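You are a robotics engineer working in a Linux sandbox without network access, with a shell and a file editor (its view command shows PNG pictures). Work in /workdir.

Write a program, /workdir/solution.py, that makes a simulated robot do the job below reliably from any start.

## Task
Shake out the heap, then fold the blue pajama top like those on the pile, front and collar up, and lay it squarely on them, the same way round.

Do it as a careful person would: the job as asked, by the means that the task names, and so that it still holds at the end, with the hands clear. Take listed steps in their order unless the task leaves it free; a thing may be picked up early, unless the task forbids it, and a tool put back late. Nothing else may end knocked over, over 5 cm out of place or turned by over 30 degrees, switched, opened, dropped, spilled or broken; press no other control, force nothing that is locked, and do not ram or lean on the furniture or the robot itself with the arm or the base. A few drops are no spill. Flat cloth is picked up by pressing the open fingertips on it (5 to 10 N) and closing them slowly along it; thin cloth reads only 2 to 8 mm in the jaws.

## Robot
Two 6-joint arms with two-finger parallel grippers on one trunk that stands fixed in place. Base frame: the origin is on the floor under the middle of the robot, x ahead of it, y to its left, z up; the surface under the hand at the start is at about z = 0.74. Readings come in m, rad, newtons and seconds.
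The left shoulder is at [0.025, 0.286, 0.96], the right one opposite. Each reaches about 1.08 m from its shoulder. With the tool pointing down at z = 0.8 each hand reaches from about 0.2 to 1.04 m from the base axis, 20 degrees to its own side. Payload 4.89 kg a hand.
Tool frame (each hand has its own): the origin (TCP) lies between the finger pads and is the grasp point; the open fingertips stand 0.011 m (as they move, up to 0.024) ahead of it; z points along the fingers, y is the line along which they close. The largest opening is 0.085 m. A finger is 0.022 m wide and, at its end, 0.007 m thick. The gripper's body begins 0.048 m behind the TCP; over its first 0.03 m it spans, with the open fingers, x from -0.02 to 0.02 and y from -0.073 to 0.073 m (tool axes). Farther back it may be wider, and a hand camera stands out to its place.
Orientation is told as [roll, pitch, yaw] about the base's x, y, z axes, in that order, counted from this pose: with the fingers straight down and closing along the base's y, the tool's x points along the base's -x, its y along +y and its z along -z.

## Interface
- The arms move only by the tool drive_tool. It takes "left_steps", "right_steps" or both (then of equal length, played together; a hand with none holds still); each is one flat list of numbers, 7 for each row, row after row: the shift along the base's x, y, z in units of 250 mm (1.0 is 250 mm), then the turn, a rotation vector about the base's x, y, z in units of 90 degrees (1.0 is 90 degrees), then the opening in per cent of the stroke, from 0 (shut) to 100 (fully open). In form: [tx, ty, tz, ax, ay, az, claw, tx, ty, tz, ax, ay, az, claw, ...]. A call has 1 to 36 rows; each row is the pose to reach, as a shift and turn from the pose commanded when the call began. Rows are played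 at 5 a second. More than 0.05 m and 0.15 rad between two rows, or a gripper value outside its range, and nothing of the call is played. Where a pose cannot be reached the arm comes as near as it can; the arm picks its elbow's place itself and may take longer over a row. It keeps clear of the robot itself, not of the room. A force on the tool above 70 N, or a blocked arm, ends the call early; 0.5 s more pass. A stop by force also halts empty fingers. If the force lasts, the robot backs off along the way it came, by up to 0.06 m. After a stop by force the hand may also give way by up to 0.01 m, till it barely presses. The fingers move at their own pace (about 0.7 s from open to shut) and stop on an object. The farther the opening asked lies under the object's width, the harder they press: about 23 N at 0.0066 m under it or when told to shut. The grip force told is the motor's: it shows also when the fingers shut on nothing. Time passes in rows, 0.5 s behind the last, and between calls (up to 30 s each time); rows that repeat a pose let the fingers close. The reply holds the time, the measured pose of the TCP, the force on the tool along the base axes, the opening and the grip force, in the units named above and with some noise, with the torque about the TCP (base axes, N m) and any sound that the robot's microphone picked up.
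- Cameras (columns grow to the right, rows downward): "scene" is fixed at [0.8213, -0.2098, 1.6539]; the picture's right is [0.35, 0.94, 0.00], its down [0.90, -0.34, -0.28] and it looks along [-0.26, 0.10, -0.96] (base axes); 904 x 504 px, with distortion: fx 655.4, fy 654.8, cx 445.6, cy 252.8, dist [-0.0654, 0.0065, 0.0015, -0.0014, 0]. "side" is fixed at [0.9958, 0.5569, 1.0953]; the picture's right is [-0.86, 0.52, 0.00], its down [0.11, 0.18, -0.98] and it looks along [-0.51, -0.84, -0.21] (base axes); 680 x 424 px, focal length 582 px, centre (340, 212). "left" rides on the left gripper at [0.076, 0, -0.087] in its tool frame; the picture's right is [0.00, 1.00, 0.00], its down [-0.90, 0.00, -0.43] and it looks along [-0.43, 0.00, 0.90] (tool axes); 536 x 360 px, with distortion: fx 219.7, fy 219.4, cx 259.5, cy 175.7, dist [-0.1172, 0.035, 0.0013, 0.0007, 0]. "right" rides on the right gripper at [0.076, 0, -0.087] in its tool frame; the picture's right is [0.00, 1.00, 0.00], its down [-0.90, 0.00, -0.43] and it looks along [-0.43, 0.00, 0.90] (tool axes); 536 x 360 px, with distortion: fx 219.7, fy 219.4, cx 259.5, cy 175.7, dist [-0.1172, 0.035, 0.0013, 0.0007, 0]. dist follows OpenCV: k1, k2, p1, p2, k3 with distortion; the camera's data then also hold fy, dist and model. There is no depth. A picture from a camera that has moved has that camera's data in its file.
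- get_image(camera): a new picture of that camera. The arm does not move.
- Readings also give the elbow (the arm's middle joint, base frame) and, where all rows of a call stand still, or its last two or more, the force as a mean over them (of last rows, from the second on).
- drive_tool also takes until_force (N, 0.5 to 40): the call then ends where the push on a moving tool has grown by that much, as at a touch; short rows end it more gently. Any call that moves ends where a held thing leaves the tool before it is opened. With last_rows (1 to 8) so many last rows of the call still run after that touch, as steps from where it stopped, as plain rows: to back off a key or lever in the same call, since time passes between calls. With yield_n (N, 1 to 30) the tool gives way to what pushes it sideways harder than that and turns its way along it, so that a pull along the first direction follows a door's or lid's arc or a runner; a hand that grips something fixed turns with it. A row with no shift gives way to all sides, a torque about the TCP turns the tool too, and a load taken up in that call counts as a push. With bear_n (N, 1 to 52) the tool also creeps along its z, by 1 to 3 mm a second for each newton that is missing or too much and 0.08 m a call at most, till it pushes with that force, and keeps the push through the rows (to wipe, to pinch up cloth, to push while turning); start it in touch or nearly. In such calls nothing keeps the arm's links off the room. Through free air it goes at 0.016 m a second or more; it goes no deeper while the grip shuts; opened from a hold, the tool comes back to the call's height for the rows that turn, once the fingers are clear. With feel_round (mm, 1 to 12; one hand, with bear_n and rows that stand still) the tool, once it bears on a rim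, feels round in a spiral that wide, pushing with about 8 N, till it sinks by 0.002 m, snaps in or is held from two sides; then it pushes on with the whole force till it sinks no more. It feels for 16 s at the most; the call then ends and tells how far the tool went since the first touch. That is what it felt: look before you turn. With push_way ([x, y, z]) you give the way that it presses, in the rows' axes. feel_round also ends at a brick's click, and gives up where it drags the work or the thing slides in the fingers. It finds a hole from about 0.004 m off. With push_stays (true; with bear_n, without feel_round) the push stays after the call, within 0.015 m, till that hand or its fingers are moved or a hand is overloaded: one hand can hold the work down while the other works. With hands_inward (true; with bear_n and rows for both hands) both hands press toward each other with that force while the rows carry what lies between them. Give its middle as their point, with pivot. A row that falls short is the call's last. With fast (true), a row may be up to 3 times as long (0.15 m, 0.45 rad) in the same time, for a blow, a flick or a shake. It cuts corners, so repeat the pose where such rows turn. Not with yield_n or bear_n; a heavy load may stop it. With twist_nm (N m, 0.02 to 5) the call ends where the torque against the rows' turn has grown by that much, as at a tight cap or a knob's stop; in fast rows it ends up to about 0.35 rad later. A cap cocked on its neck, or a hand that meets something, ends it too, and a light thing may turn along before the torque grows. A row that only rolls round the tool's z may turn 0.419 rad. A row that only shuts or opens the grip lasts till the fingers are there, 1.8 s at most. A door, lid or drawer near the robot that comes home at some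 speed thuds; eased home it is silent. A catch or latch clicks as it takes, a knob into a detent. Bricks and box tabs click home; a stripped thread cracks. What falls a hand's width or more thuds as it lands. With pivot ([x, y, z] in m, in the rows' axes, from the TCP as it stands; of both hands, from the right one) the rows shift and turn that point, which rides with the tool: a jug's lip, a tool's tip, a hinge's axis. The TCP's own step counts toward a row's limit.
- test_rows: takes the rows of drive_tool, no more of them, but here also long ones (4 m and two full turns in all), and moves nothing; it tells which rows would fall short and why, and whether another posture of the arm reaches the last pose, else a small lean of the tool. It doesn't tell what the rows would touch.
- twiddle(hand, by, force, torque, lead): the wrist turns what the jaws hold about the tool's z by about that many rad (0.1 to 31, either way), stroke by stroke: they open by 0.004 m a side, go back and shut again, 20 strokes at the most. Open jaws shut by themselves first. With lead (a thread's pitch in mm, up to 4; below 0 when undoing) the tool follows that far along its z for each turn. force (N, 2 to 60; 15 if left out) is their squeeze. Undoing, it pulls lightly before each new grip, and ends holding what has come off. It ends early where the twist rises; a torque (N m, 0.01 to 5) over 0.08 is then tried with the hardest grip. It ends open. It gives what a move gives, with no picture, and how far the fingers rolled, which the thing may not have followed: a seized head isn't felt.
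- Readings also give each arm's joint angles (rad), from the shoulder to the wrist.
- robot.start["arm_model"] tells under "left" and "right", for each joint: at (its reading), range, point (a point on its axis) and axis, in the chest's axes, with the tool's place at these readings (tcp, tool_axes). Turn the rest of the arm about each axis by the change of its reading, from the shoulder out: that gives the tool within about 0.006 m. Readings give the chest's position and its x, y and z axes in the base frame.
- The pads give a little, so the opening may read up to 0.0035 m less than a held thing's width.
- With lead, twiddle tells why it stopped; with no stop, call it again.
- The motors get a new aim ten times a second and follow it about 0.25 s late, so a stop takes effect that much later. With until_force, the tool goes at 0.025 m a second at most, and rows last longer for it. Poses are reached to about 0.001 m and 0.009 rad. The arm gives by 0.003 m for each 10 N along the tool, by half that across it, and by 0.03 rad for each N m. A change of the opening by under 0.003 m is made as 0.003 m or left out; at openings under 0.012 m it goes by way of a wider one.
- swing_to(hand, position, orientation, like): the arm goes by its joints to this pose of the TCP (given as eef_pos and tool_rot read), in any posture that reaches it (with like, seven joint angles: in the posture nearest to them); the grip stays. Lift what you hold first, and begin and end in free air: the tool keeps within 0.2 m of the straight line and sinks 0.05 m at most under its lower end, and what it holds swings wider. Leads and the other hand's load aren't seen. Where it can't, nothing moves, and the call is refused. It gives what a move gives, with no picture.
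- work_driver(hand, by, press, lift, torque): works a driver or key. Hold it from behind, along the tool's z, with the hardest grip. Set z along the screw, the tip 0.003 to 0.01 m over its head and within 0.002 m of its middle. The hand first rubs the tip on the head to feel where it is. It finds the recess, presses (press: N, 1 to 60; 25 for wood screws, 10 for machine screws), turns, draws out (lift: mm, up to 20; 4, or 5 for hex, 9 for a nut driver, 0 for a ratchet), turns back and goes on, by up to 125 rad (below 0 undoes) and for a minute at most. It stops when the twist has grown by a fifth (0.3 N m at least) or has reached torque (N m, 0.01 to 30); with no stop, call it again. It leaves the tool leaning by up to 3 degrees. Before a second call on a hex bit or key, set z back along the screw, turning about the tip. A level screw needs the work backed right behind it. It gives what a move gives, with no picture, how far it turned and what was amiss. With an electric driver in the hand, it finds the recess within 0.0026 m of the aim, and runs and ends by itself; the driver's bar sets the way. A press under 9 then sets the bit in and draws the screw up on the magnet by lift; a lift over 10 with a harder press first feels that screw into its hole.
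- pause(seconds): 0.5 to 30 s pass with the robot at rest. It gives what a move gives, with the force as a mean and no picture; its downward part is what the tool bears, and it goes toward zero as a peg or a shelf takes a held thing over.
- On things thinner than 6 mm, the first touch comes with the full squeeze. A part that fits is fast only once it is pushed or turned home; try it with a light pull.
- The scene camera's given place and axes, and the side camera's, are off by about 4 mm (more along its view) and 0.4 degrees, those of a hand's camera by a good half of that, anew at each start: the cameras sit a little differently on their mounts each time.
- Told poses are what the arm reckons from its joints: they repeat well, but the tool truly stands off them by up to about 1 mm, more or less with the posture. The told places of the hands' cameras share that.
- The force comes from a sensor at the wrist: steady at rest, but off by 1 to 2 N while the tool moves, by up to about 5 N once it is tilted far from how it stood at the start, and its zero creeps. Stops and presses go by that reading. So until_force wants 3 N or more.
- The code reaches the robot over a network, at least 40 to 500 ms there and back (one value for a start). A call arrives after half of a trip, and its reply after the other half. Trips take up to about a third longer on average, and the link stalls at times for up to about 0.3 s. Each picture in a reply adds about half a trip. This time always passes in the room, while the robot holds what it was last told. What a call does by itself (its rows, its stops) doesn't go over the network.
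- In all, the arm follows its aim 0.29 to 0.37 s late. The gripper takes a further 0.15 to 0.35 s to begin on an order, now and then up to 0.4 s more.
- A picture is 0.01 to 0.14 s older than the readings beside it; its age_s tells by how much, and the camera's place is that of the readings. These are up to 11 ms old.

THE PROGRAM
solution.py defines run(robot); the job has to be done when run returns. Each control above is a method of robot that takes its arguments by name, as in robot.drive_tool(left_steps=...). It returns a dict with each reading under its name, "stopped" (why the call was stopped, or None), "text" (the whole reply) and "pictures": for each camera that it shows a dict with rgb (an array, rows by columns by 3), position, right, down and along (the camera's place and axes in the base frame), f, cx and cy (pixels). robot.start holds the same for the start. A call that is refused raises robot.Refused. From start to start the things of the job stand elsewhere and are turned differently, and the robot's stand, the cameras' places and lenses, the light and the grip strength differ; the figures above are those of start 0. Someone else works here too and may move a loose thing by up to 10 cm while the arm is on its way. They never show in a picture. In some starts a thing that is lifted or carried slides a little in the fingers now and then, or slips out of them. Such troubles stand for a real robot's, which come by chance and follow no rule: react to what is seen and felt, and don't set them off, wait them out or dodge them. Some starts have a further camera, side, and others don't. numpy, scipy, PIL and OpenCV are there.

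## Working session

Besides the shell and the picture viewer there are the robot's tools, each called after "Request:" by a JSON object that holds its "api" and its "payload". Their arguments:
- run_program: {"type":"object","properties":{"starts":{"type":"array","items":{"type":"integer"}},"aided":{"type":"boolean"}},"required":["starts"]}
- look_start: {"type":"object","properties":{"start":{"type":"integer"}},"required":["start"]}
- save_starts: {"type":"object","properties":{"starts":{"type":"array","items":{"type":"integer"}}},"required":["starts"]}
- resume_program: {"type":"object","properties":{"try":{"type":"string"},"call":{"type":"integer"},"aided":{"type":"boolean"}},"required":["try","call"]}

Start 0 reads:
time: 0.0
left_eef_pos: [0.5379, 0.1575, 0.9769]
left_tool_rot: [0.0, 0.0, -0.002]
left_wrist_force: [0.0, 0.0, 0.0]
left_wrist_torque: [0.0, 0.0, 0.0]
left_finger_gap: 0.0852
left_finger_force: 0.0
left_joint angles: [0.253, 0.168, 0.0, 1.826, 1.991, 1.571, 0.251]
left_elbow: [0.127, 0.3951, 1.379]
right_eef_pos: [0.585, -0.3515, 0.9889]
right_tool_rot: [0.0, 0.0, 0.0]
right_wrist_force: [0.0, 0.0, 0.0]
right_wrist_torque: [0.0, 0.0, 0.0]
right_finger_gap: 0.0852
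right_finger_force: 0.0
right_joint angles: [-0.126, 0.119, 0.0, 1.848, 1.967, 1.571, -0.126]
right_elbow: [0.1112, -0.4191, 1.382]
chest position: [0.0, 0.0, 0.9599]
chest axes: [[1.0, -0.0002, 0.0], [0.0002, 1.0, 0.0], [0.0, 0.0, 1.0]]
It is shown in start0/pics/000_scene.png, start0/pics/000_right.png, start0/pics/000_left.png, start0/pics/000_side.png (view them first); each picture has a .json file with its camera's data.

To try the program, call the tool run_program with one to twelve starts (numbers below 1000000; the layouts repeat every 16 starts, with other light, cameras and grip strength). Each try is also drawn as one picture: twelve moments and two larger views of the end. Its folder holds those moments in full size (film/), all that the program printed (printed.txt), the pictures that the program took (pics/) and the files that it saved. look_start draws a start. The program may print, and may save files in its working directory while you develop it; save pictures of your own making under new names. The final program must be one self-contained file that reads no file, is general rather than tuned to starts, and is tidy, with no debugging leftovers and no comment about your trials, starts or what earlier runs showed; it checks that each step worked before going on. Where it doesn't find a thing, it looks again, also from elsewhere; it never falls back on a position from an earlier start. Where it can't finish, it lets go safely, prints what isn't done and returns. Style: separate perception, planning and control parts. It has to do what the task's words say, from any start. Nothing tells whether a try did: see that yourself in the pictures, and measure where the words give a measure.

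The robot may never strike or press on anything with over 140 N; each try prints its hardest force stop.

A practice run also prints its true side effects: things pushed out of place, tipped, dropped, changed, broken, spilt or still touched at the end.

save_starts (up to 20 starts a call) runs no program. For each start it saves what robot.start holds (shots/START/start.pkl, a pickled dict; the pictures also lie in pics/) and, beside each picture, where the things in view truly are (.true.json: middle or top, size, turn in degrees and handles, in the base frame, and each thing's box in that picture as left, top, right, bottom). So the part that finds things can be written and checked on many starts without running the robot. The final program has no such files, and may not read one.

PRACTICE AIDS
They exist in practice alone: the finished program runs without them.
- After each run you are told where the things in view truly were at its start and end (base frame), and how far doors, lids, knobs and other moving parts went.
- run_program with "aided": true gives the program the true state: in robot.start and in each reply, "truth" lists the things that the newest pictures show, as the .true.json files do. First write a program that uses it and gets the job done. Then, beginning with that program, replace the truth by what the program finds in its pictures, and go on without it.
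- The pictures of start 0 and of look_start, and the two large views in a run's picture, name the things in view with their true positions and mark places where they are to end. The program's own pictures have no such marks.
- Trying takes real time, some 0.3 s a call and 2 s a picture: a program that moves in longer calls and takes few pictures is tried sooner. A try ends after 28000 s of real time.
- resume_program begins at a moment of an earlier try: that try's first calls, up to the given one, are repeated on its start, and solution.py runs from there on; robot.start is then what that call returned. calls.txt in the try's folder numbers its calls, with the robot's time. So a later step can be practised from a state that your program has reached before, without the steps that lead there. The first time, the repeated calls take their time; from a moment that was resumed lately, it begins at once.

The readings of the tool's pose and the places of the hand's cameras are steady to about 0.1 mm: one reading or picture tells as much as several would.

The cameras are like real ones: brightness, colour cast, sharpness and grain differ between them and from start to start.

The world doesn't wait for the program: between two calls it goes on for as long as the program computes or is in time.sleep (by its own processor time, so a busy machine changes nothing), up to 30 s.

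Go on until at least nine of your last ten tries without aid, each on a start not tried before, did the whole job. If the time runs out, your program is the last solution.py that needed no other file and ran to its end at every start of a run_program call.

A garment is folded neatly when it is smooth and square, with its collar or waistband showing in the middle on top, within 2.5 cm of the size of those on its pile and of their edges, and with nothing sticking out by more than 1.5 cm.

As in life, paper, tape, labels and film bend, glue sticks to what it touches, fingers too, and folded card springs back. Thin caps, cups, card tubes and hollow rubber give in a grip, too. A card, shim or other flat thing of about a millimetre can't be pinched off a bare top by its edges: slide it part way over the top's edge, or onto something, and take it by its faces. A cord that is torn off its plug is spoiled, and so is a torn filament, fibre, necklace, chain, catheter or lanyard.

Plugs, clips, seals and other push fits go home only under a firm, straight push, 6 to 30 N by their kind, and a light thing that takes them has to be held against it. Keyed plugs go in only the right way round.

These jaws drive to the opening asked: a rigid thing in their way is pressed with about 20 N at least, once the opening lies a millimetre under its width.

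```bash
cd /workdir; ls -laR . | head -50; cat start0/pics/*.json; nproc; free -g; python3 -V; pip list 2>/dev/null
```

```text
.:
total 16
drwxr-xr-x  4 agent agent 4096 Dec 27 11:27 .
drwxr-xr-x 22 root  root  4096 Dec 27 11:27 ..
drwxr-xr-x  2 agent agent 4096 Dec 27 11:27 pics
drwxr-xr-x  3 agent agent 4096 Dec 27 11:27 start0

./pics:
total 8
drwxr-xr-x 2 agent agent 4096 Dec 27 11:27 .
drwxr-xr-x 4 agent agent 4096 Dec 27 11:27 ..

./start0:
total 12
drwxr-xr-x 3 agent agent 4096 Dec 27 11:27 .
drwxr-xr-x 4 agent agent 4096 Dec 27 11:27 ..
drwxr-xr-x 2 agent agent 4096 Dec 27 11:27 pics

./start0/pics:
total 1420
drwxr-xr-x 2 agent agent   4096 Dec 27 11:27 .
drwxr-xr-x 3 agent agent   4096 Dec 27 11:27 ..
-rw-r--r-- 1 agent agent    272 Jan  1  1970 000_left.json
-rw-r--r-- 1 agent agent 225090 Jan  1  1970 000_left.png
-rw-r--r-- 1 agent agent    273 Jan  1  1970 000_right.json
-rw-r--r-- 1 agent agent 219735 Jan  1  1970 000_right.png
-rw-r--r-- 1 agent agent    277 Jan  1  1970 000_scene.json
-rw-r--r-- 1 agent agent 663854 Jan  1  1970 000_scene.png
-rw-r--r-- 1 agent agent    197 Jan  1  1970 000_side.json
-rw-r--r-- 1 agent agent 311720 Jan  1  1970 000_side.png
{"position": [0.4625, 0.1573, 1.0643], "right": [0.0016, 1.0, -0.0007], "down": [0.902, -0.0011, 0.4318], "along": [0.4318, -0.0012, -0.902], "f": 219.7, "cx": 259.5, "cy": 175.7, "fy": 219.4, "dist": [-0.1172, 0.035, 0.0013, 0.0007, 0], "model": "radial", "age_s": 0.128}{"position": [0.5089, -0.3521, 1.0764], "right": [-0.0004, 1.0, 0.0002], "down": [0.9017, 0.0002, 0.4324], "along": [0.4324, 0.0003, -0.9017], "f": 219.7, "cx": 259.5, "cy": 175.7, "fy": 219.4, "dist": [-0.1172, 0.035, 0.0013, 0.0007, 0], "model": "radial", "age_s": 0.109}{"position": [0.8213, -0.2098, 1.6539], "right": [0.3532, 0.9355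, 0.0], "down": [0.8977, -0.3389, -0.2814], "along": [-0.2633, 0.0994, -0.9596], "f": 655.4, "cx": 445.6, "cy": 252.8, "fy": 654.8, "dist": [-0.0654, 0.0065, 0.0015, -0.0014, 0], "model": "radial", "age_s": 0.095}{"position": [0.9958, 0.5569, 1.0953], "right": [-0.8557, 0.5175, 0.0], "down": [0.1107, 0.183, -0.9769], "along": [-0.5056, -0.8358, -0.2139], "f": 582.5, "cx": 340.0, "cy": 212.0, "age_s": 0.126}2
               total        used        free      shared  buff/cache   available
Mem:               3           0           3           0           0           3
Swap:              0           0           0
Python 3.13.15
```

View /workdir/start0/pics/000_scene.png

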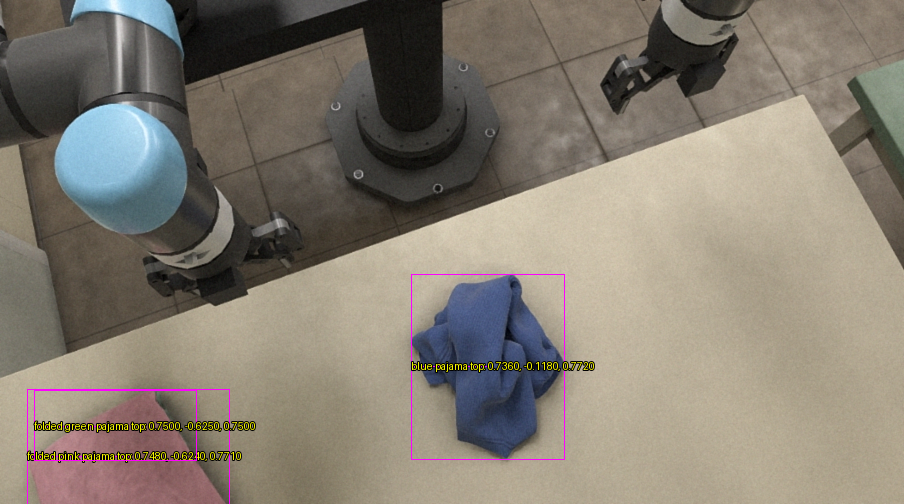

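View /workdir/start0/pics/000_right.png

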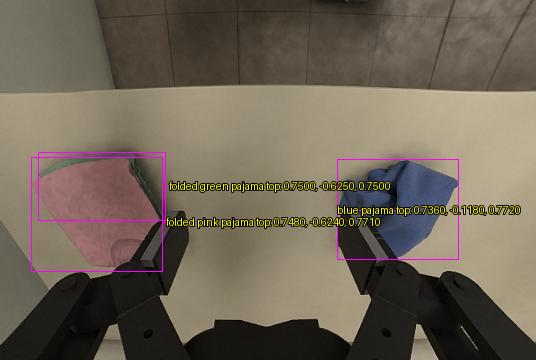

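View /workdir/start0/pics/000_left.png

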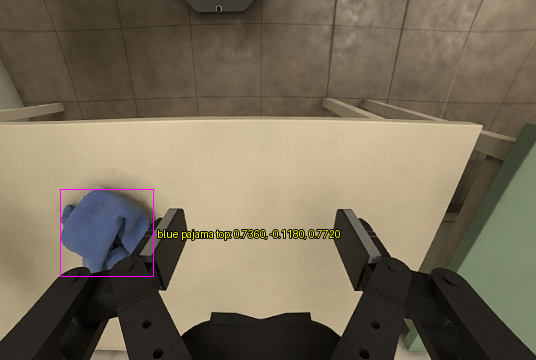

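View /workdir/start0/pics/000_side.png

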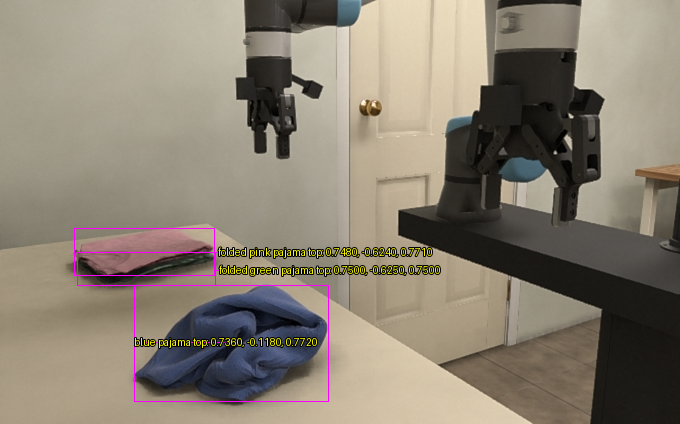

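Request:
{"api": "save_starts", "payload": {"starts": [0,1,2,3,4,5,6,7,8,9,10,11,12,13,14,15]}}

```text
shots/0: start.pkl, pics/000_scene.true.json, pics/000_right.true.json, pics/000_left.true.json, pics/000_side.true.json
shots/1: start.pkl, pics/000_scene.true.json, pics/000_right.true.json, pics/000_left.true.json, pics/000_side.true.json
shots/2: start.pkl, pics/000_scene.true.json, pics/000_right.true.json, pics/000_left.true.json, pics/000_side.true.json
shots/3: start.pkl, pics/000_scene.true.json, pics/000_right.true.json, pics/000_left.true.json, pics/000_side.true.json
shots/4: start.pkl, pics/000_scene.true.json, pics/000_right.true.json, pics/000_left.true.json, pics/000_side.true.json
shots/5: start.pkl, pics/000_scene.true.json, pics/000_right.true.json, pics/000_left.true.json, pics/000_side.true.json
shots/6: start.pkl, pics/000_scene.true.json, pics/000_right.true.json, pics/000_left.true.json, pics/000_side.true.json
shots/7: start.pkl, pics/000_scene.true.json, pics/000_right.true.json, pics/000_left.true.json, pics/000_side.true.json
shots/8: start.pkl, pics/000_scene.true.json, pics/000_right.true.json, pics/000_left.true.json, pics/000_side.true.json
shots/9: start.pkl, pics/000_scene.true.json, pics/000_right.true.json, pics/000_left.true.json, pics/000_side.true.json
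shots/10: start.pkl, pics/000_scene.true.json, pics/000_right.true.json, pics/000_left.true.json, pics/000_side.true.json
shots/11: start.pkl, pics/000_scene.true.json, pics/000_right.true.json, pics/000_left.true.json, pics/000_side.true.json
shots/12: start.pkl, pics/000_scene.true.json, pics/000_right.true.json, pics/000_left.true.json, pics/000_side.true.json
shots/13: start.pkl, pics/000_scene.true.json, pics/000_right.true.json, pics/000_left.true.json, pics/000_side.true.json
shots/14: start.pkl, pics/000_scene.true.json, pics/000_right.true.json, pics/000_left.true.json, pics/000_side.true.json
shots/15: start.pkl, pics/000_scene.true.json, pics/000_right.true.json, pics/000_left.true.json, pics/000_side.true.json
```

```bash
cd /workdir; mkdir -p my; python3 -c "
import pickle,numpy as np,cv2,json
ims=[]
for s in range(16):
    d=pickle.load(open(f'shots/{s}/start.pkl','rb'))
    p=d['pictures']['scene']
    im=cv2.resize(p['rgb'][:,:,::-1],(600,335),interpolation=cv2.INTER_AREA)
    cv2.putText(im,str(s),(5,25),0,1,(0,0,255),2)
    ims.append(im)
    print(s,p['rgb'].shape,p['position'],p['along'],p['f'],list(d['pictures']))
    T={}
    for c in ['scene','left','right','side']:
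        for t in json.load(open(f'shots/{s}/pics/000_{c}.true.json')): T[t['name']]=t
    for t in T.values(): print('    ',{k:v for k,v in t.items() if k!='box'})
cv2.imwrite('my/m0.png',np.vstack([np.hstack(ims[i*3:i*3+3]) for i in range(3)]))
ims+= [ims[0]*0]*2
cv2.imwrite('my/m1.png',np.vstack([np.hstack(ims[i*3:i*3+3]) for i in range(3,6)]))
"
```

```text
0 (504, 904, 3) [ 0.8213 -0.2098  1.6539] [-0.2633  0.0994 -0.9596] 655.4 ['scene', 'right', 'left', 'side']Traceback (most recent call last):
  File "<string>", line 13, in <module>
    for t in json.load(open(f'shots/{s}/pics/000_{c}.true.json')): T[t['name']]=t
                                                                     ~^^^^^^^^
TypeError: string indices must be integers, not 'str'
```

```bash
cd /workdir; mkdir -p my; python3 -c "
import pickle,numpy as np,cv2,json
ims=[]
for s in range(16):
    d=pickle.load(open(f'shots/{s}/start.pkl','rb'))
    p=d['pictures']['scene']
    im=cv2.resize(p['rgb'][:,:,::-1],(600,335),interpolation=cv2.INTER_AREA)
    cv2.putText(im,str(s),(5,25),0,1,(0,0,255),2)
    ims.append(im)
    print(s,p['rgb'].shape,p['position'],p['along'],p['f'],d['pictures']['left']['f'],d['left_eef_pos'],d['right_eef_pos'],d['chest position'])
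    T={}
    for c in ['scene','left','right','side']:
        for t in json.load(open(f'shots/{s}/pics/000_{c}.true.json'))['things']: T[t['name']]=t
    for t in T.values(): print('    ',t['name'],*[t.get(k,'') for k in ['centre','size','yaw','foot_top_z','lies_open']])
cv2.imwrite('my/m0.png',np.vstack([np.hstack(ims[i*3:i*3+3]) for i in range(3)]))
ims+= [ims[0]*0]*2
cv2.imwrite('my/m1.png',np.vstack([np.hstack(ims[i*3:i*3+3]) for i in range(3,6)]))
"
```

```text
0 (504, 904, 3) [ 0.8213 -0.2098  1.6539] [-0.2633  0.0994 -0.9596] 655.4 219.7 [0.5379, 0.1575, 0.9769] [0.585, -0.3515, 0.9889] [0.0, 0.0, 0.9599]
     blue pajama top [0.736, -0.118, 0.772]    0.18
     folded pink pajama top [0.748, -0.624, 0.771] [0.215, 0.244, 0.021] -77.0 [0.761, 0.781] 
     folded green pajama top [0.75, -0.625, 0.75] [0.215, 0.244, 0.021] -80.0 [0.738, 0.762] 
1 (504, 904, 3) [ 0.8943 -0.0433  1.6277] [-0.3146 -0.0564 -0.9475] 655.4 219.7 [0.547, 0.1224, 1.0232] [0.6082, -0.3303, 1.0531] [-0.0, -0.0001, 0.9599]
     blue pajama top [0.737, -0.114, 0.772]    0.18
     folded pink pajama top [0.737, -0.596, 0.771] [0.215, 0.244, 0.021] -72.0 [0.761, 0.781] 
     folded green pajama top [0.74, -0.598, 0.75] [0.215, 0.244, 0.021] -75.0 [0.738, 0.762] 
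2 (504, 904, 3) [ 0.8195 -0.139   1.6707] [-0.2508  0.0495 -0.9668] 655.4 219.7 [0.5833, 0.1766, 1.0791] [0.4993, -0.3301, 1.0051] [-0.0, 0.0001, 0.96]
     blue pajama top [0.738, -0.111, 0.772]    0.18
     folded pink pajama top [0.762, -0.584, 0.771] [0.215, 0.244, 0.021] -118.0 [0.761, 0.781] 
     folded green pajama top [0.757, -0.586, 0.75] [0.215, 0.244, 0.021] -120.0 [0.738, 0.762] 
3 (504, 904, 3) [ 0.9395 -0.2305  1.6071] [-0.3885  0.0931 -0.9167] 655.4 219.7 [0.5482, 0.1176, 0.9826] [0.5567, -0.3615, 0.9959] [-0.0, -0.0, 0.9599]
     blue pajama top [0.74, -0.108, 0.772]    0.18
     folded pink pajama top [0.846, -0.528, 0.771] [0.215, 0.244, 0.021] -79.0 [0.761, 0.781] 
     folded green pajama top [0.848, -0.529, 0.75] [0.215, 0.244, 0.021] -82.0 [0.738, 0.762] 
4 (504, 904, 3) [0.9089 0.1427 1.6845] [-0.3202 -0.0522 -0.9459] 649.5 219.7 [0.5673, 0.3387, 0.9934] [0.5271, -0.1908, 1.0435] [-0.0, 0.0001, 0.9602]
     blue pajama top [0.808, 0.111, 0.772]    0.18
     folded pink pajama top [0.787, -0.29, 0.771] [0.215, 0.244, 0.021] -81.0 [0.761, 0.781] 
     folded green pajama top [0.79, -0.292, 0.75] [0.215, 0.244, 0.021] -84.0 [0.738, 0.762] 
5 (504, 904, 3) [ 0.8366 -0.2069  1.7021] [-0.2611  0.0582 -0.9636] 655.4 219.7 [0.5453, 0.13, 1.0532] [0.6176, -0.4378, 0.9749] [-0.0, -0.0001, 0.96]
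     blue pajama top [0.76, -0.125, 0.77]    0.17
     folded pink pajama top [0.844, -0.563, 0.771] [0.215, 0.244, 0.021] -95.0 [0.761, 0.781] 
     folded green pajama top [0.841, -0.575, 0.75] [0.215, 0.244, 0.021] -97.0 [0.738, 0.762] 
6 (504, 904, 3) [ 0.9799 -0.0758  1.6374] [-0.4035 -0.0802 -0.9115] 655.4 219.7 [0.5551, 0.0779, 1.036] [0.5639, -0.4145, 1.0355] [-0.0001, -0.0001, 0.9599]
     blue pajama top [0.788, -0.279, 0.772]    0.18
     folded pink pajama top [0.798, -0.608, 0.771] [0.215, 0.244, 0.021] -84.0 [0.761, 0.781] 
     folded green pajama top [0.8, -0.612, 0.75] [0.215, 0.244, 0.021] -86.0 [0.738, 0.762] 
7 (504, 904, 3) [ 0.7721 -0.0795  1.6564] [-0.1791  0.1631 -0.9702] 655.4 219.7 [0.5388, 0.155, 1.0361] [0.6593, -0.2844, 0.9972] [-0.0001, -0.0, 0.9598]
     blue pajama top [0.736, -0.025, 0.772]    0.18
     folded pink pajama top [0.848, -0.479, 0.771] [0.215, 0.244, 0.021] -93.0 [0.761, 0.781] 
     folded green pajama top [0.845, -0.491, 0.75] [0.215, 0.244, 0.021] -96.0 [0.738, 0.762] 
8 (504, 904, 3) [ 1.0368 -0.0434  2.0098] [-0.3166  0.0066 -0.9485] 655.4 219.7 [0.5237, 0.2004, 1.0811] [0.7081, -0.2776, 0.9815] [-0.0, 0.0001, 0.96]
     blue pajama top [0.801, 0.035, 0.77]    0.17
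     folded pink pajama top [0.894, -0.389, 0.771] [0.215, 0.244, 0.021] -79.0 [0.761, 0.781] 
     folded green pajama top [0.896, -0.391, 0.75] [0.215, 0.244, 0.021] -82.0 [0.738, 0.762] 
9 (504, 904, 3) [ 0.8016 -0.0781  1.6664] [-0.1658 -0.0224 -0.9859] 655.4 219.7 [0.5484, 0.1179, 1.0359] [0.6932, -0.3641, 0.9996] [0.0003, 0.0, 0.96]
     blue pajama top [0.766, -0.104, 0.772]    0.18
     folded pink pajama top [0.797, -0.601, 0.771] [0.215, 0.244, 0.021] -109.0 [0.761, 0.781] 
     folded green pajama top [0.792, -0.607, 0.75] [0.215, 0.244, 0.021] -112.0 [0.738, 0.762] 
10 (504, 904, 3) [ 0.8217 -0.251   1.6386] [-0.2263  0.284  -0.9317] 655.4 219.7 [0.5857, 0.1429, 1.0159] [0.6419, -0.3323, 1.0791] [-0.0001, -0.0001, 0.9599]
     blue pajama top [0.748, -0.119, 0.77]    0.18
     folded pink pajama top [0.786, -0.621, 0.771] [0.215, 0.244, 0.021] -88.0 [0.761, 0.781] 
11 (504, 904, 3) [ 0.9202 -0.0872  1.6594] [-0.3087 -0.0423 -0.9502] 655.4 219.7 [0.5516, 0.0986, 1.0814] [0.6355, -0.3902, 1.0558] [0.0001, 0.0001, 0.96]
     blue pajama top [0.756, -0.139, 0.772]    0.18
     folded pink pajama top [0.789, -0.543, 0.771] [0.215, 0.244, 0.021] -97.0 [0.761, 0.781] 
     folded green pajama top [0.786, -0.557, 0.75] [0.215, 0.244, 0.021] -99.0 [0.738, 0.762] 
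12 (504, 904, 3) [0.746  0.0359 1.6875] [-0.1063 -0.3676 -0.9239] 655.4 219.7 [0.6278, 0.14, 1.0264] [0.4966, -0.3791, 1.0465] [-0.0001, 0.0001, 0.9601]
     blue pajama top [0.751, -0.139, 0.772]    0.18
     folded pink pajama top [0.732, -0.518, 0.771] [0.215, 0.244, 0.021] -112.0 [0.761, 0.781] 
     folded green pajama top [0.727, -0.522, 0.75] [0.215, 0.244, 0.021] -114.0 [0.738, 0.762] 
13 (504, 904, 3) [ 0.9916 -0.2189  1.6673] [-0.3889  0.0877 -0.9171] 655.4 219.7 [0.6396, 0.2022, 0.996] [0.6159, -0.4138, 1.0782] [-0.0001, 0.0, 0.9601]
     blue pajama top [0.76, -0.125, 0.77]    0.18
     folded pink pajama top [0.704, -0.471, 0.771] [0.215, 0.244, 0.021] -92.0 [0.761, 0.781] 
     folded green pajama top [0.701, -0.481, 0.75] [0.215, 0.244, 0.021] -94.0 [0.738, 0.762] 
14 (504, 904, 3) [ 0.8972 -0.2166  1.659 ] [-0.3266  0.049  -0.9439] 655.4 219.7 [0.5539, 0.0829, 1.0595] [0.6802, -0.414, 1.0453] [0.0, -0.0, 0.96]
     blue pajama top [0.762, -0.119, 0.77]    0.18
     folded pink pajama top [0.79, -0.556, 0.771] [0.215, 0.244, 0.021] -117.0 [0.761, 0.781] 
     folded green pajama top [0.784, -0.558, 0.75] [0.215, 0.244, 0.021] -120.0 [0.738, 0.762] 
15 (504, 904, 3) [ 0.7742 -0.1175  1.6585] [-0.1106 -0.1167 -0.987 ] 655.4 219.7 [0.6424, 0.1068, 1.0076] [0.6808, -0.4079, 1.047] [-0.0, -0.0, 0.9601]
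     blue pajama top [0.737, -0.114, 0.772]    0.18
     folded pink pajama top [0.705, -0.464, 0.771] [0.215, 0.244, 0.021] -83.0 [0.761, 0.781] 
     folded green pajama top [0.707, -0.467, 0.75] [0.215, 0.244, 0.021] -86.0 [0.738, 0.762] 
```

View /workdir/my/m0.png

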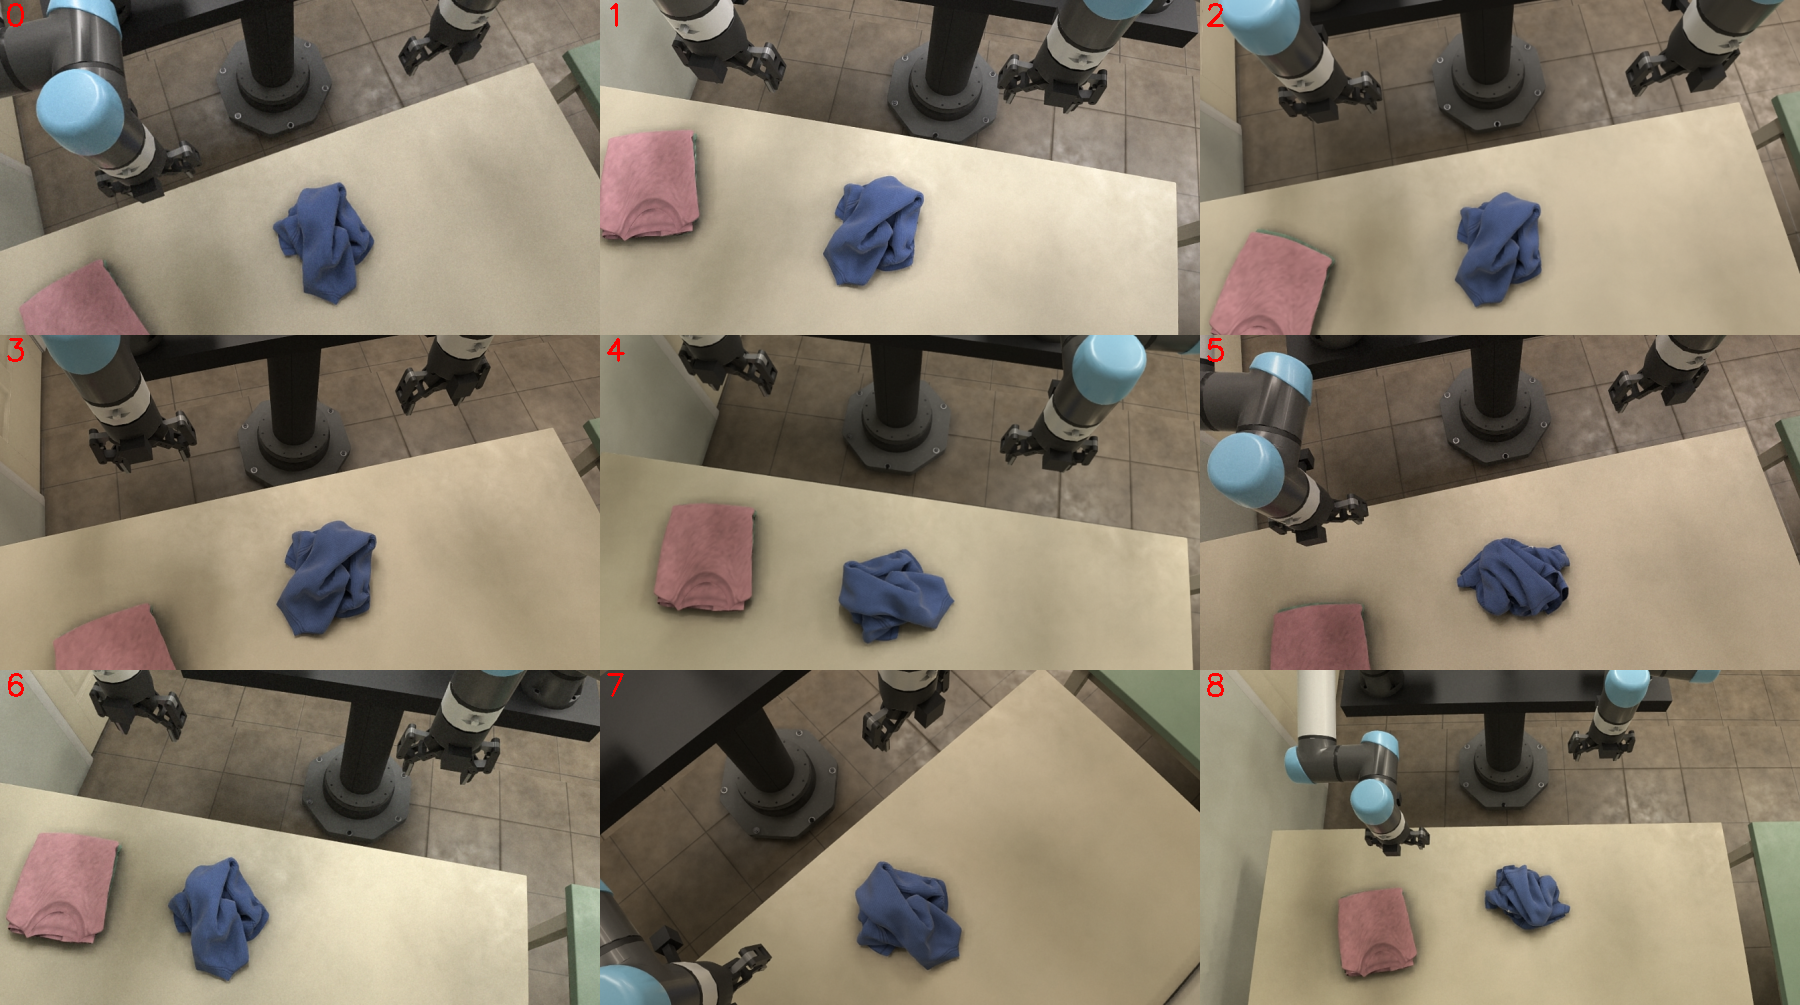

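View /workdir/my/m1.png

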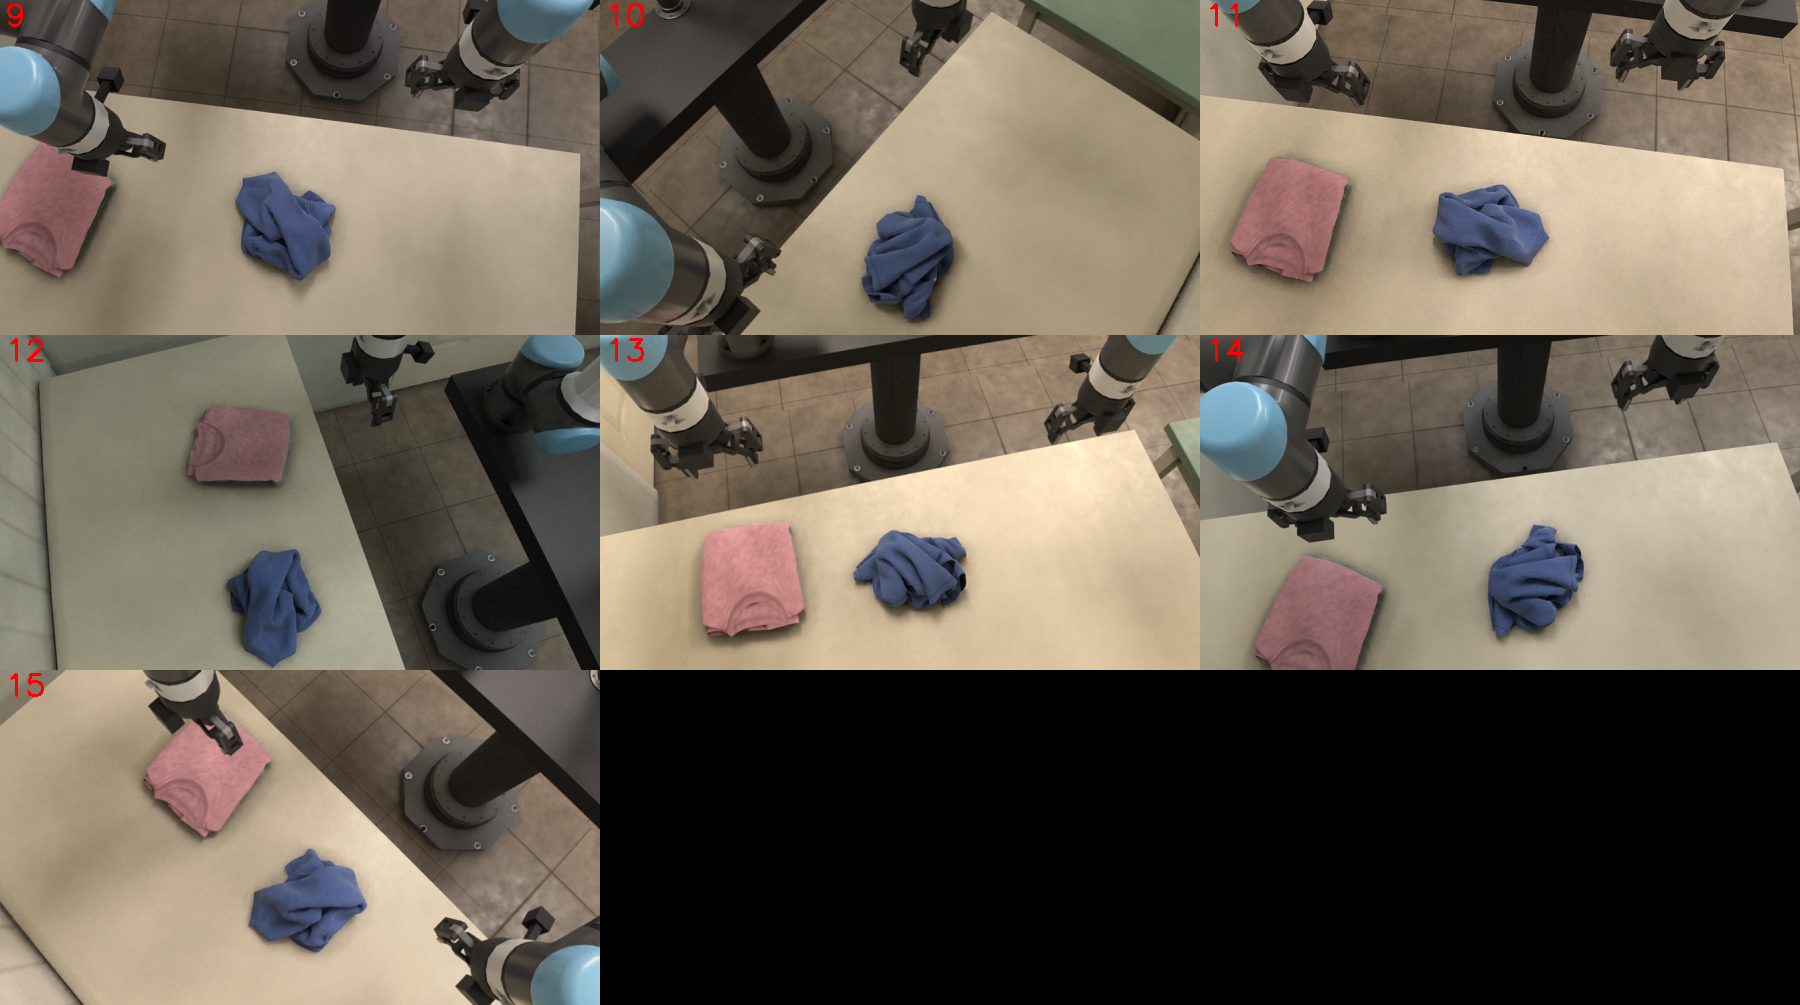

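```bash
cd /workdir; cat > my/util.py <<'E'
import numpy as np, cv2, pickle, json
def project(p, P):
    d = np.asarray(P,float)-np.asarray(p['position'])
    z = d@np.asarray(p['along']); z=np.where(z>1e-3,z,np.nan)
    x = d@np.asarray(p['right'])/z; y = d@np.asarray(p['down'])/z
    k = p.get('dist')
    if k is not None:
        r2=x*x+y*y
        r2=np.where(r2<3.5,r2,np.nan)
        s=1+k[0]*r2+k[1]*r2*r2+k[4]*r2**3
        x,y = x*s+2*k[2]*x*y+k[3]*(r2+2*x*x), y*s+k[2]*(r2+2*y*y)+2*k[3]*x*y
    return np.stack([p['f']*x+p['cx'], p.get('fy',p['f'])*y+p['cy']],-1)
def top(p, x0=0.3,x1=1.4,y0=-1.0,y1=0.8,res=0.002,z=0.74):
    # rows: x increasing downward, cols: y increasing right (as seen in scene cam)
    X,Y=np.meshgrid(np.arange(x0,x1,res),np.arange(y0,y1,res),indexing='ij')
    uv=project(p,np.stack([X,Y,np.full_like(X,z)],-1)).astype(np.float32)
    uv=np.nan_to_num(uv,nan=-10)
    return cv2.remap(p['rgb'],uv[...,0],uv[...,1],cv2.INTER_CUBIC)
def grid(im,x0,y0,res,step=0.1,col=(255,255,0)):
    im=im.copy();h,w=im.shape[:2]
    for x in np.arange(np.ceil(x0/step)*step,x0+h*res,step):
        r=int(round((x-x0)/res)); cv2.putText(im,'%.1f'%x,(0,r),0,0.4,col,1)
        for y in np.arange(np.ceil(y0/step)*step,y0+w*res,step):
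            c=int(round((y-y0)/res)); cv2.circle(im,(c,r),1,col,-1)
    for y in np.arange(np.ceil(y0/step)*step,y0+w*res,step):
        c=int(round((y-y0)/res)); cv2.putText(im,'%.1f'%y,(c-10,10),0,0.35,col,1)
    return im
def save(n,im): cv2.imwrite(n,np.ascontiguousarray(im[:,:,::-1]))
def tile(ims,n):
    h=max(i.shape[0] for i in ims);w=max(i.shape[1] for i in ims)
    ims=[np.pad(i,((0,h-i.shape[0]),(0,w-i.shape[1]),(0,0))) for i in ims]
    ims=list(ims)+[ims[0]*0]*(-len(ims)%n)
    return np.vstack([np.hstack(ims[i:i+n]) for i in range(0,len(ims),n)])
def start(s): return pickle.load(open(f'/workdir/shots/{s}/start.pkl','rb'))
def load(fn):
    p=json.load(open(fn[:-4]+'.json')); p['rgb']=cv2.imread(fn)[:,:,::-1].copy()
    for k in ['position','right','down','along']: p[k]=np.array(p[k])
    return p
E
cd my; python3 -c "
from util import *
ims=[]
for s in range(16):
    im=grid(top(start(s)['pictures']['scene'],res=0.004),0.3,-1.0,0.004)
    cv2.putText(im,str(s),(30,45),0,1,(255,0,0),2)
    ims.append(im)
save('m0.png',tile(ims,4))
ims=[]
for s,c in [(1,(.737,-.596)),(4,(.787,-.29)),(13,(.704,-.471)),(11,(.789,-.543))]:
    ims.append(grid(top(start(s)['pictures']['scene'],c[0]-.17,c[0]+.17,c[1]-.17,c[1]+.17,res=0.0006,z=0.78),c[0]-.17,c[1]-.17,0.0006))
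save('m1.png',tile(ims,2))
"
```

```text
(no output)
```

View /workdir/my/m0.png

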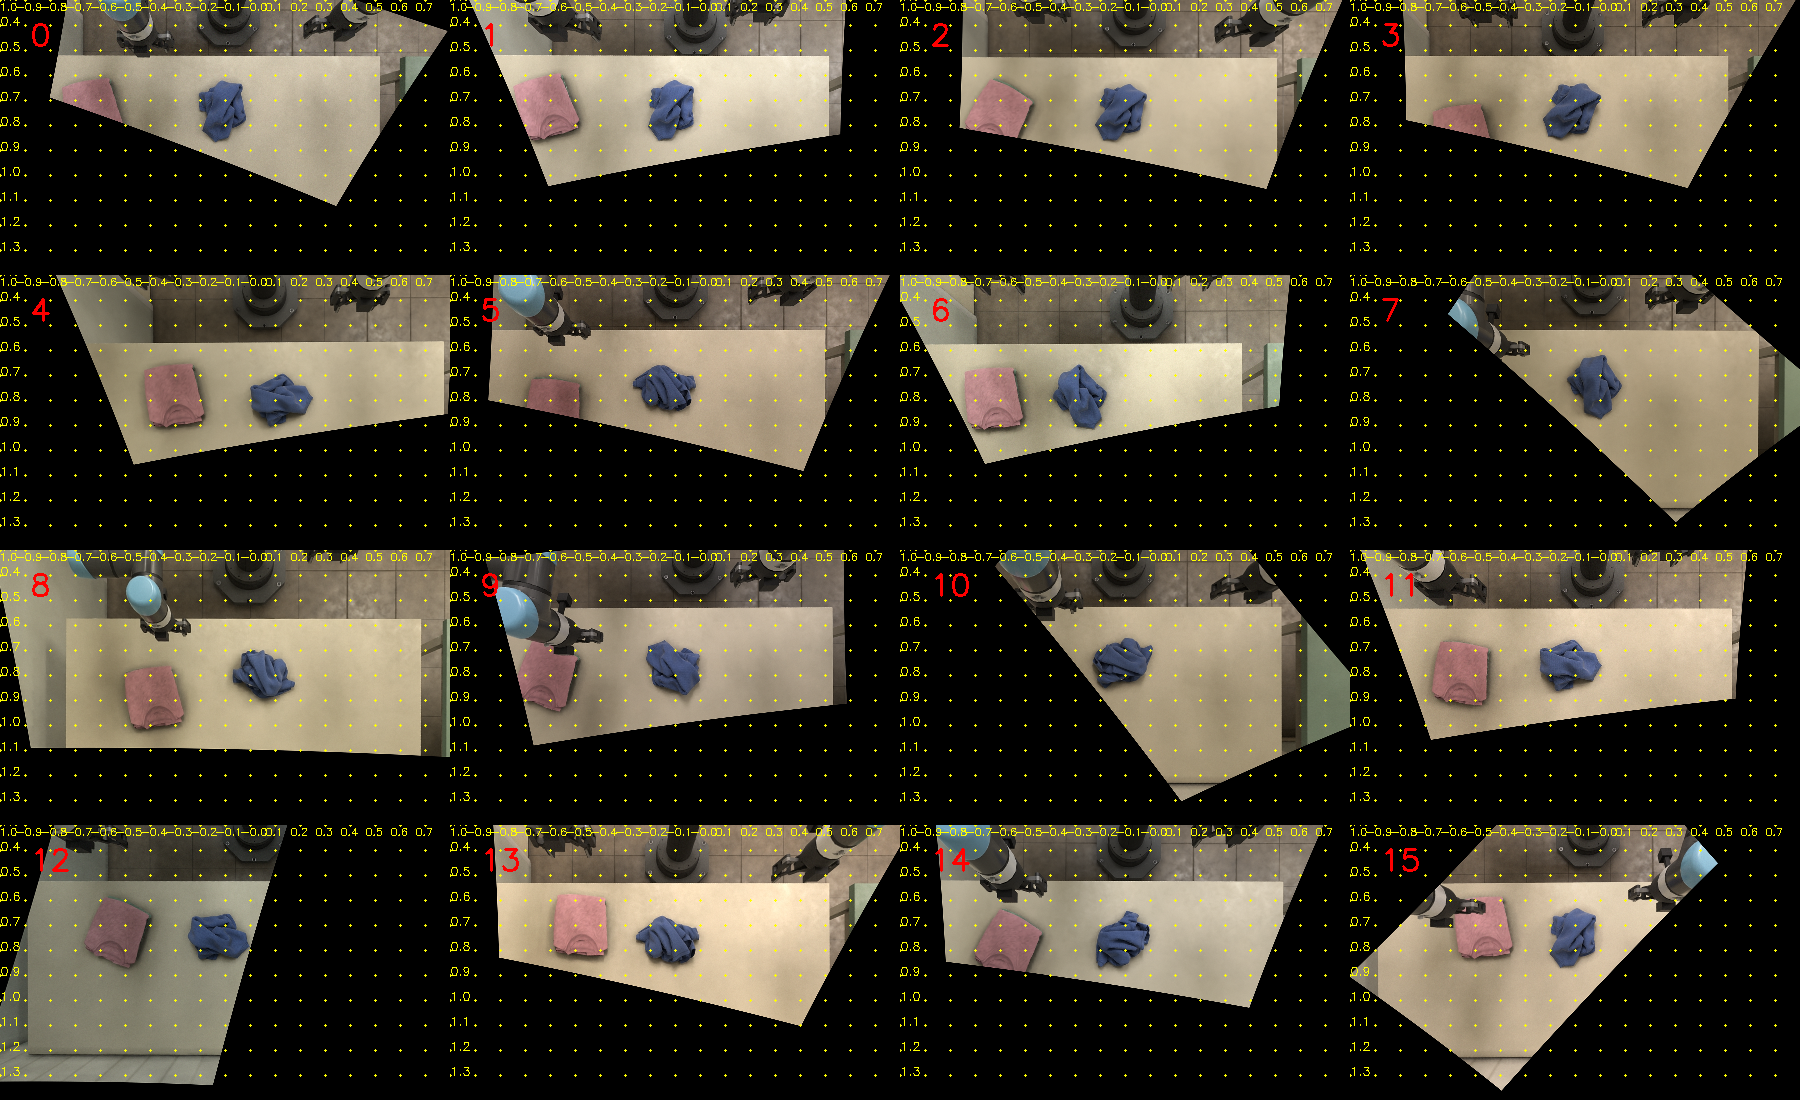

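View /workdir/my/m1.png

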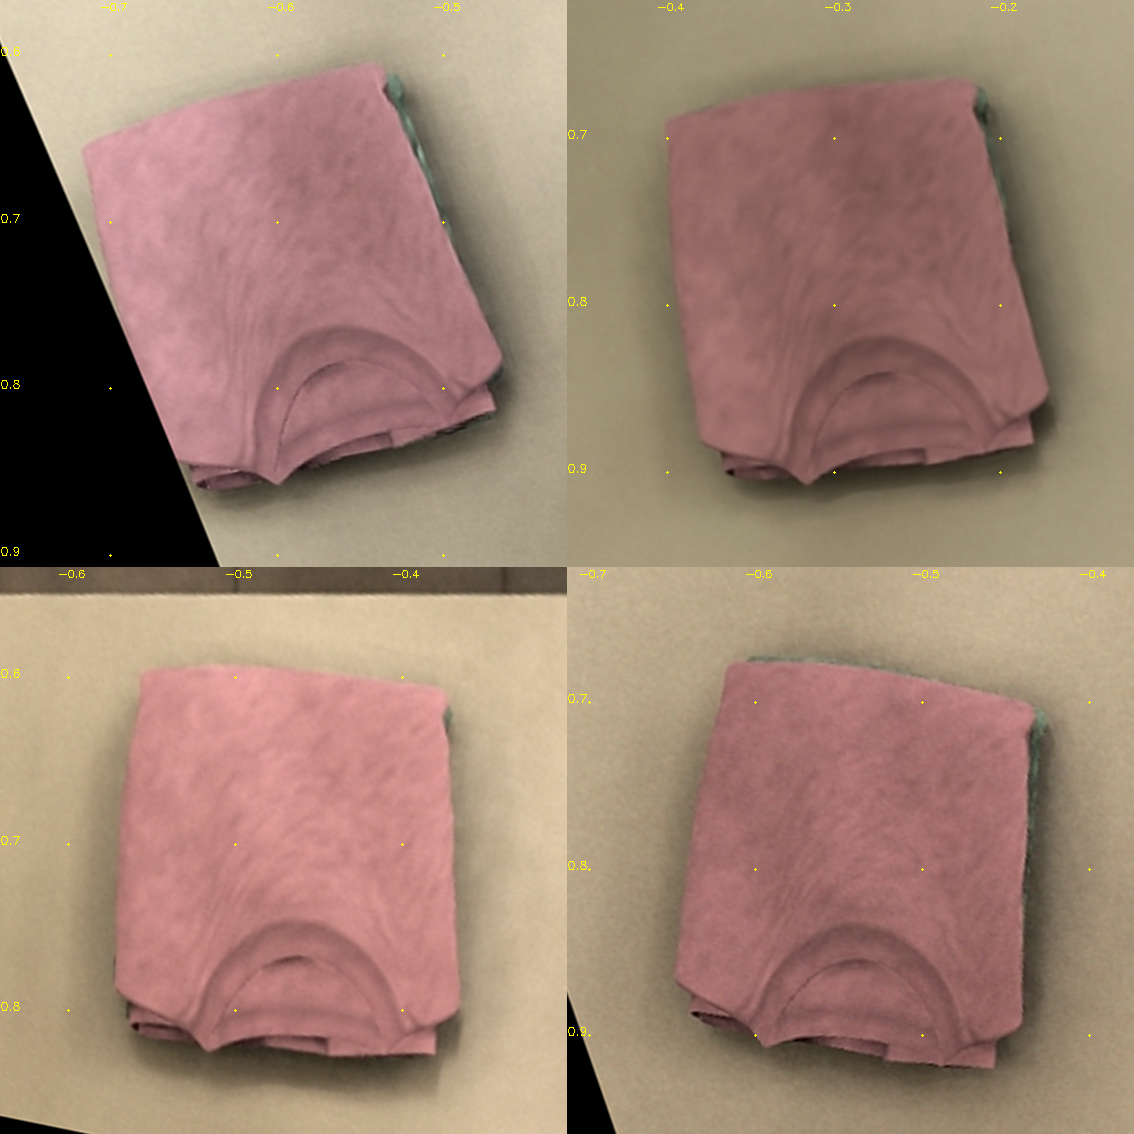

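```bash
cd /workdir; mkdir -p src; cat > src/base.py <<'E'
import time
import numpy as np
import cv2
from scipy.spatial.transform import Rotation as Rot
HANDS=('left','right')
DOWN=np.diag([-1.,1.,-1.])
def rpy(r=0,p=0,y=0): return Rot.from_euler('xyz',[r,p,y])
class Arms:
    def __init__(s,robot):
        s.robot=robot; s.last=robot.start
        s.pos={};s.rot={};s.claw={}
        for h in HANDS:
            s.sync(h); g=s.last[h+'_finger_gap']
            s.claw[h]=0. if s.last[h+'_finger_force']>5 else min(100.,g/0.085*100)
    def sync(s,h):
        s.pos[h]=np.array(s.last[h+'_eef_pos'],float); s.rot[h]=Rot.from_euler('xyz',s.last[h+'_tool_rot'])
    def play(s,paths,**kw):
        n=max(len(p) for p in paths.values())
        for i in range(0,n,36):
            args={}
            for h,p in paths.items():
                p=p+[p[-1]]*(n-len(p)); rows=[]
                for q,r,c in p[i:i+36]:
                    rows+=list((q-s.pos[h])/0.25)+list((r*s.rot[h].inv()).as_rotvec()/(np.pi/2))+[float(np.clip(c,0,100))]
                args[h+'_steps']=[float(v) for v in rows]
            s.last=s.robot.drive_tool(**args,**kw)
            for h,p in paths.items():
                q,r,c=p[min(i+35,len(p)-1)]
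                s.pos[h],s.rot[h],s.claw[h]=np.array(q),r,c
                if s.last['stopped'] or 'bear_n' in kw or np.linalg.norm(q-s.last[h+'_eef_pos'])>0.012:
                    if s.last['stopped'] or 'bear_n' not in kw: print('  resync',h,np.round(q,3),s.last[h+'_eef_pos'],s.last['stopped'])
                    s.sync(h)
            if s.last['stopped']: break
        return s.last
    def path(s,ways,step=0.045,turn=0.14):
        """ways: list of dict hand->(pos,rot,claw) with None = keep"""
        hs=[h for h in HANDS if any(h in w for w in ways)]
        cur={h:(s.pos[h],s.rot[h],s.claw[h]) for h in hs}; out={h:[] for h in hs}
        for w in ways:
            tgt={}
            for h in hs:
                t=list(w.get(h,()))+[None]*3
                tgt[h]=tuple(cur[h][i] if t[i] is None else (np.array(t[i],float) if i==0 else t[i]) for i in range(3))
            st=w.get('step',step)
            n=max([w.get('n',1)]+[int(np.ceil(max(np.linalg.norm(tgt[h][0]-cur[h][0])/st,(tgt[h][1]*cur[h][1].inv()).magnitude()/turn))) for h in hs])
            for h in hs:
                rv=(tgt[h][1]*cur[h][1].inv()).as_rotvec()
                for k in range(1,n+1):
                    f=k/n
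                    out[h].append((cur[h][0]+f*(tgt[h][0]-cur[h][0]),Rot.from_rotvec(rv*f)*cur[h][1],cur[h][2]+f*(tgt[h][2]-cur[h][2])))
            cur=tgt
        return out
    def go(s,*ways,step=0.045,turn=0.14,**kw):
        return s.play(s.path(ways,step,turn),**kw)
    def show(s,tag=''):
        L=s.last
        print(tag,'t=%.1f'%L['time'],*['%s p%s F%s gap %.4f gf %.0f|'%(h[0],L[h+'_eef_pos'],L[h+'_wrist_force'],L[h+'_finger_gap'],L[h+'_finger_force']) for h in HANDS],L['stopped'])
    def look(s,*cams):
        out={}
        for c in cams:
            r=s.robot.get_image(camera=c); out.update(r['pictures']); s.truth=r.get('truth')
        return out
E
cat > src/e1.py <<'E'
def run(robot):
    A=Arms(robot)
    t0=time.time()
    print(robot.start.get('truth'))
    A.go({'left':([0.74,-0.11,0.9],rpy(),100),'right':([0.5,-0.55,1.1],)});A.show()
    print(A.last['text']); print(list(A.last['pictures']), A.last.keys()); print(time.time()-t0)
    A.go({'left':([0.74,-0.11,0.755],)},step=0.02,until_force=6);A.show();print(A.last['text'])
    A.go({'left':(None,None,0),'n':5},{'n':2});A.show();print(time.time()-t0)
    A.go({'left':([0.74,-0.05,1.1],)});A.show();print(time.time()-t0)
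    A.look('scene','side')
    A.go({'left':([0.70,0.0,1.42],)});A.show();print(time.time()-t0)
    A.look('scene','side');print(A.truth)
    A.go({'right':([0.55,-0.5,1.15],rpy(1.2,0,0))});A.show();print(time.time()-t0)
    A.look('right')
    A.go({'left':([0.70,0.35,1.1],)},{'left':([0.7,-0.2,0.8],)},{'left':(None,None,100),'n':3},{'left':([0.5,0.3,1.1],)});A.show();print(time.time()-t0)
    A.look('scene','side');print(A.truth)
E
cat src/base.py src/e1.py > solution.py
```

```text
(no output)
```

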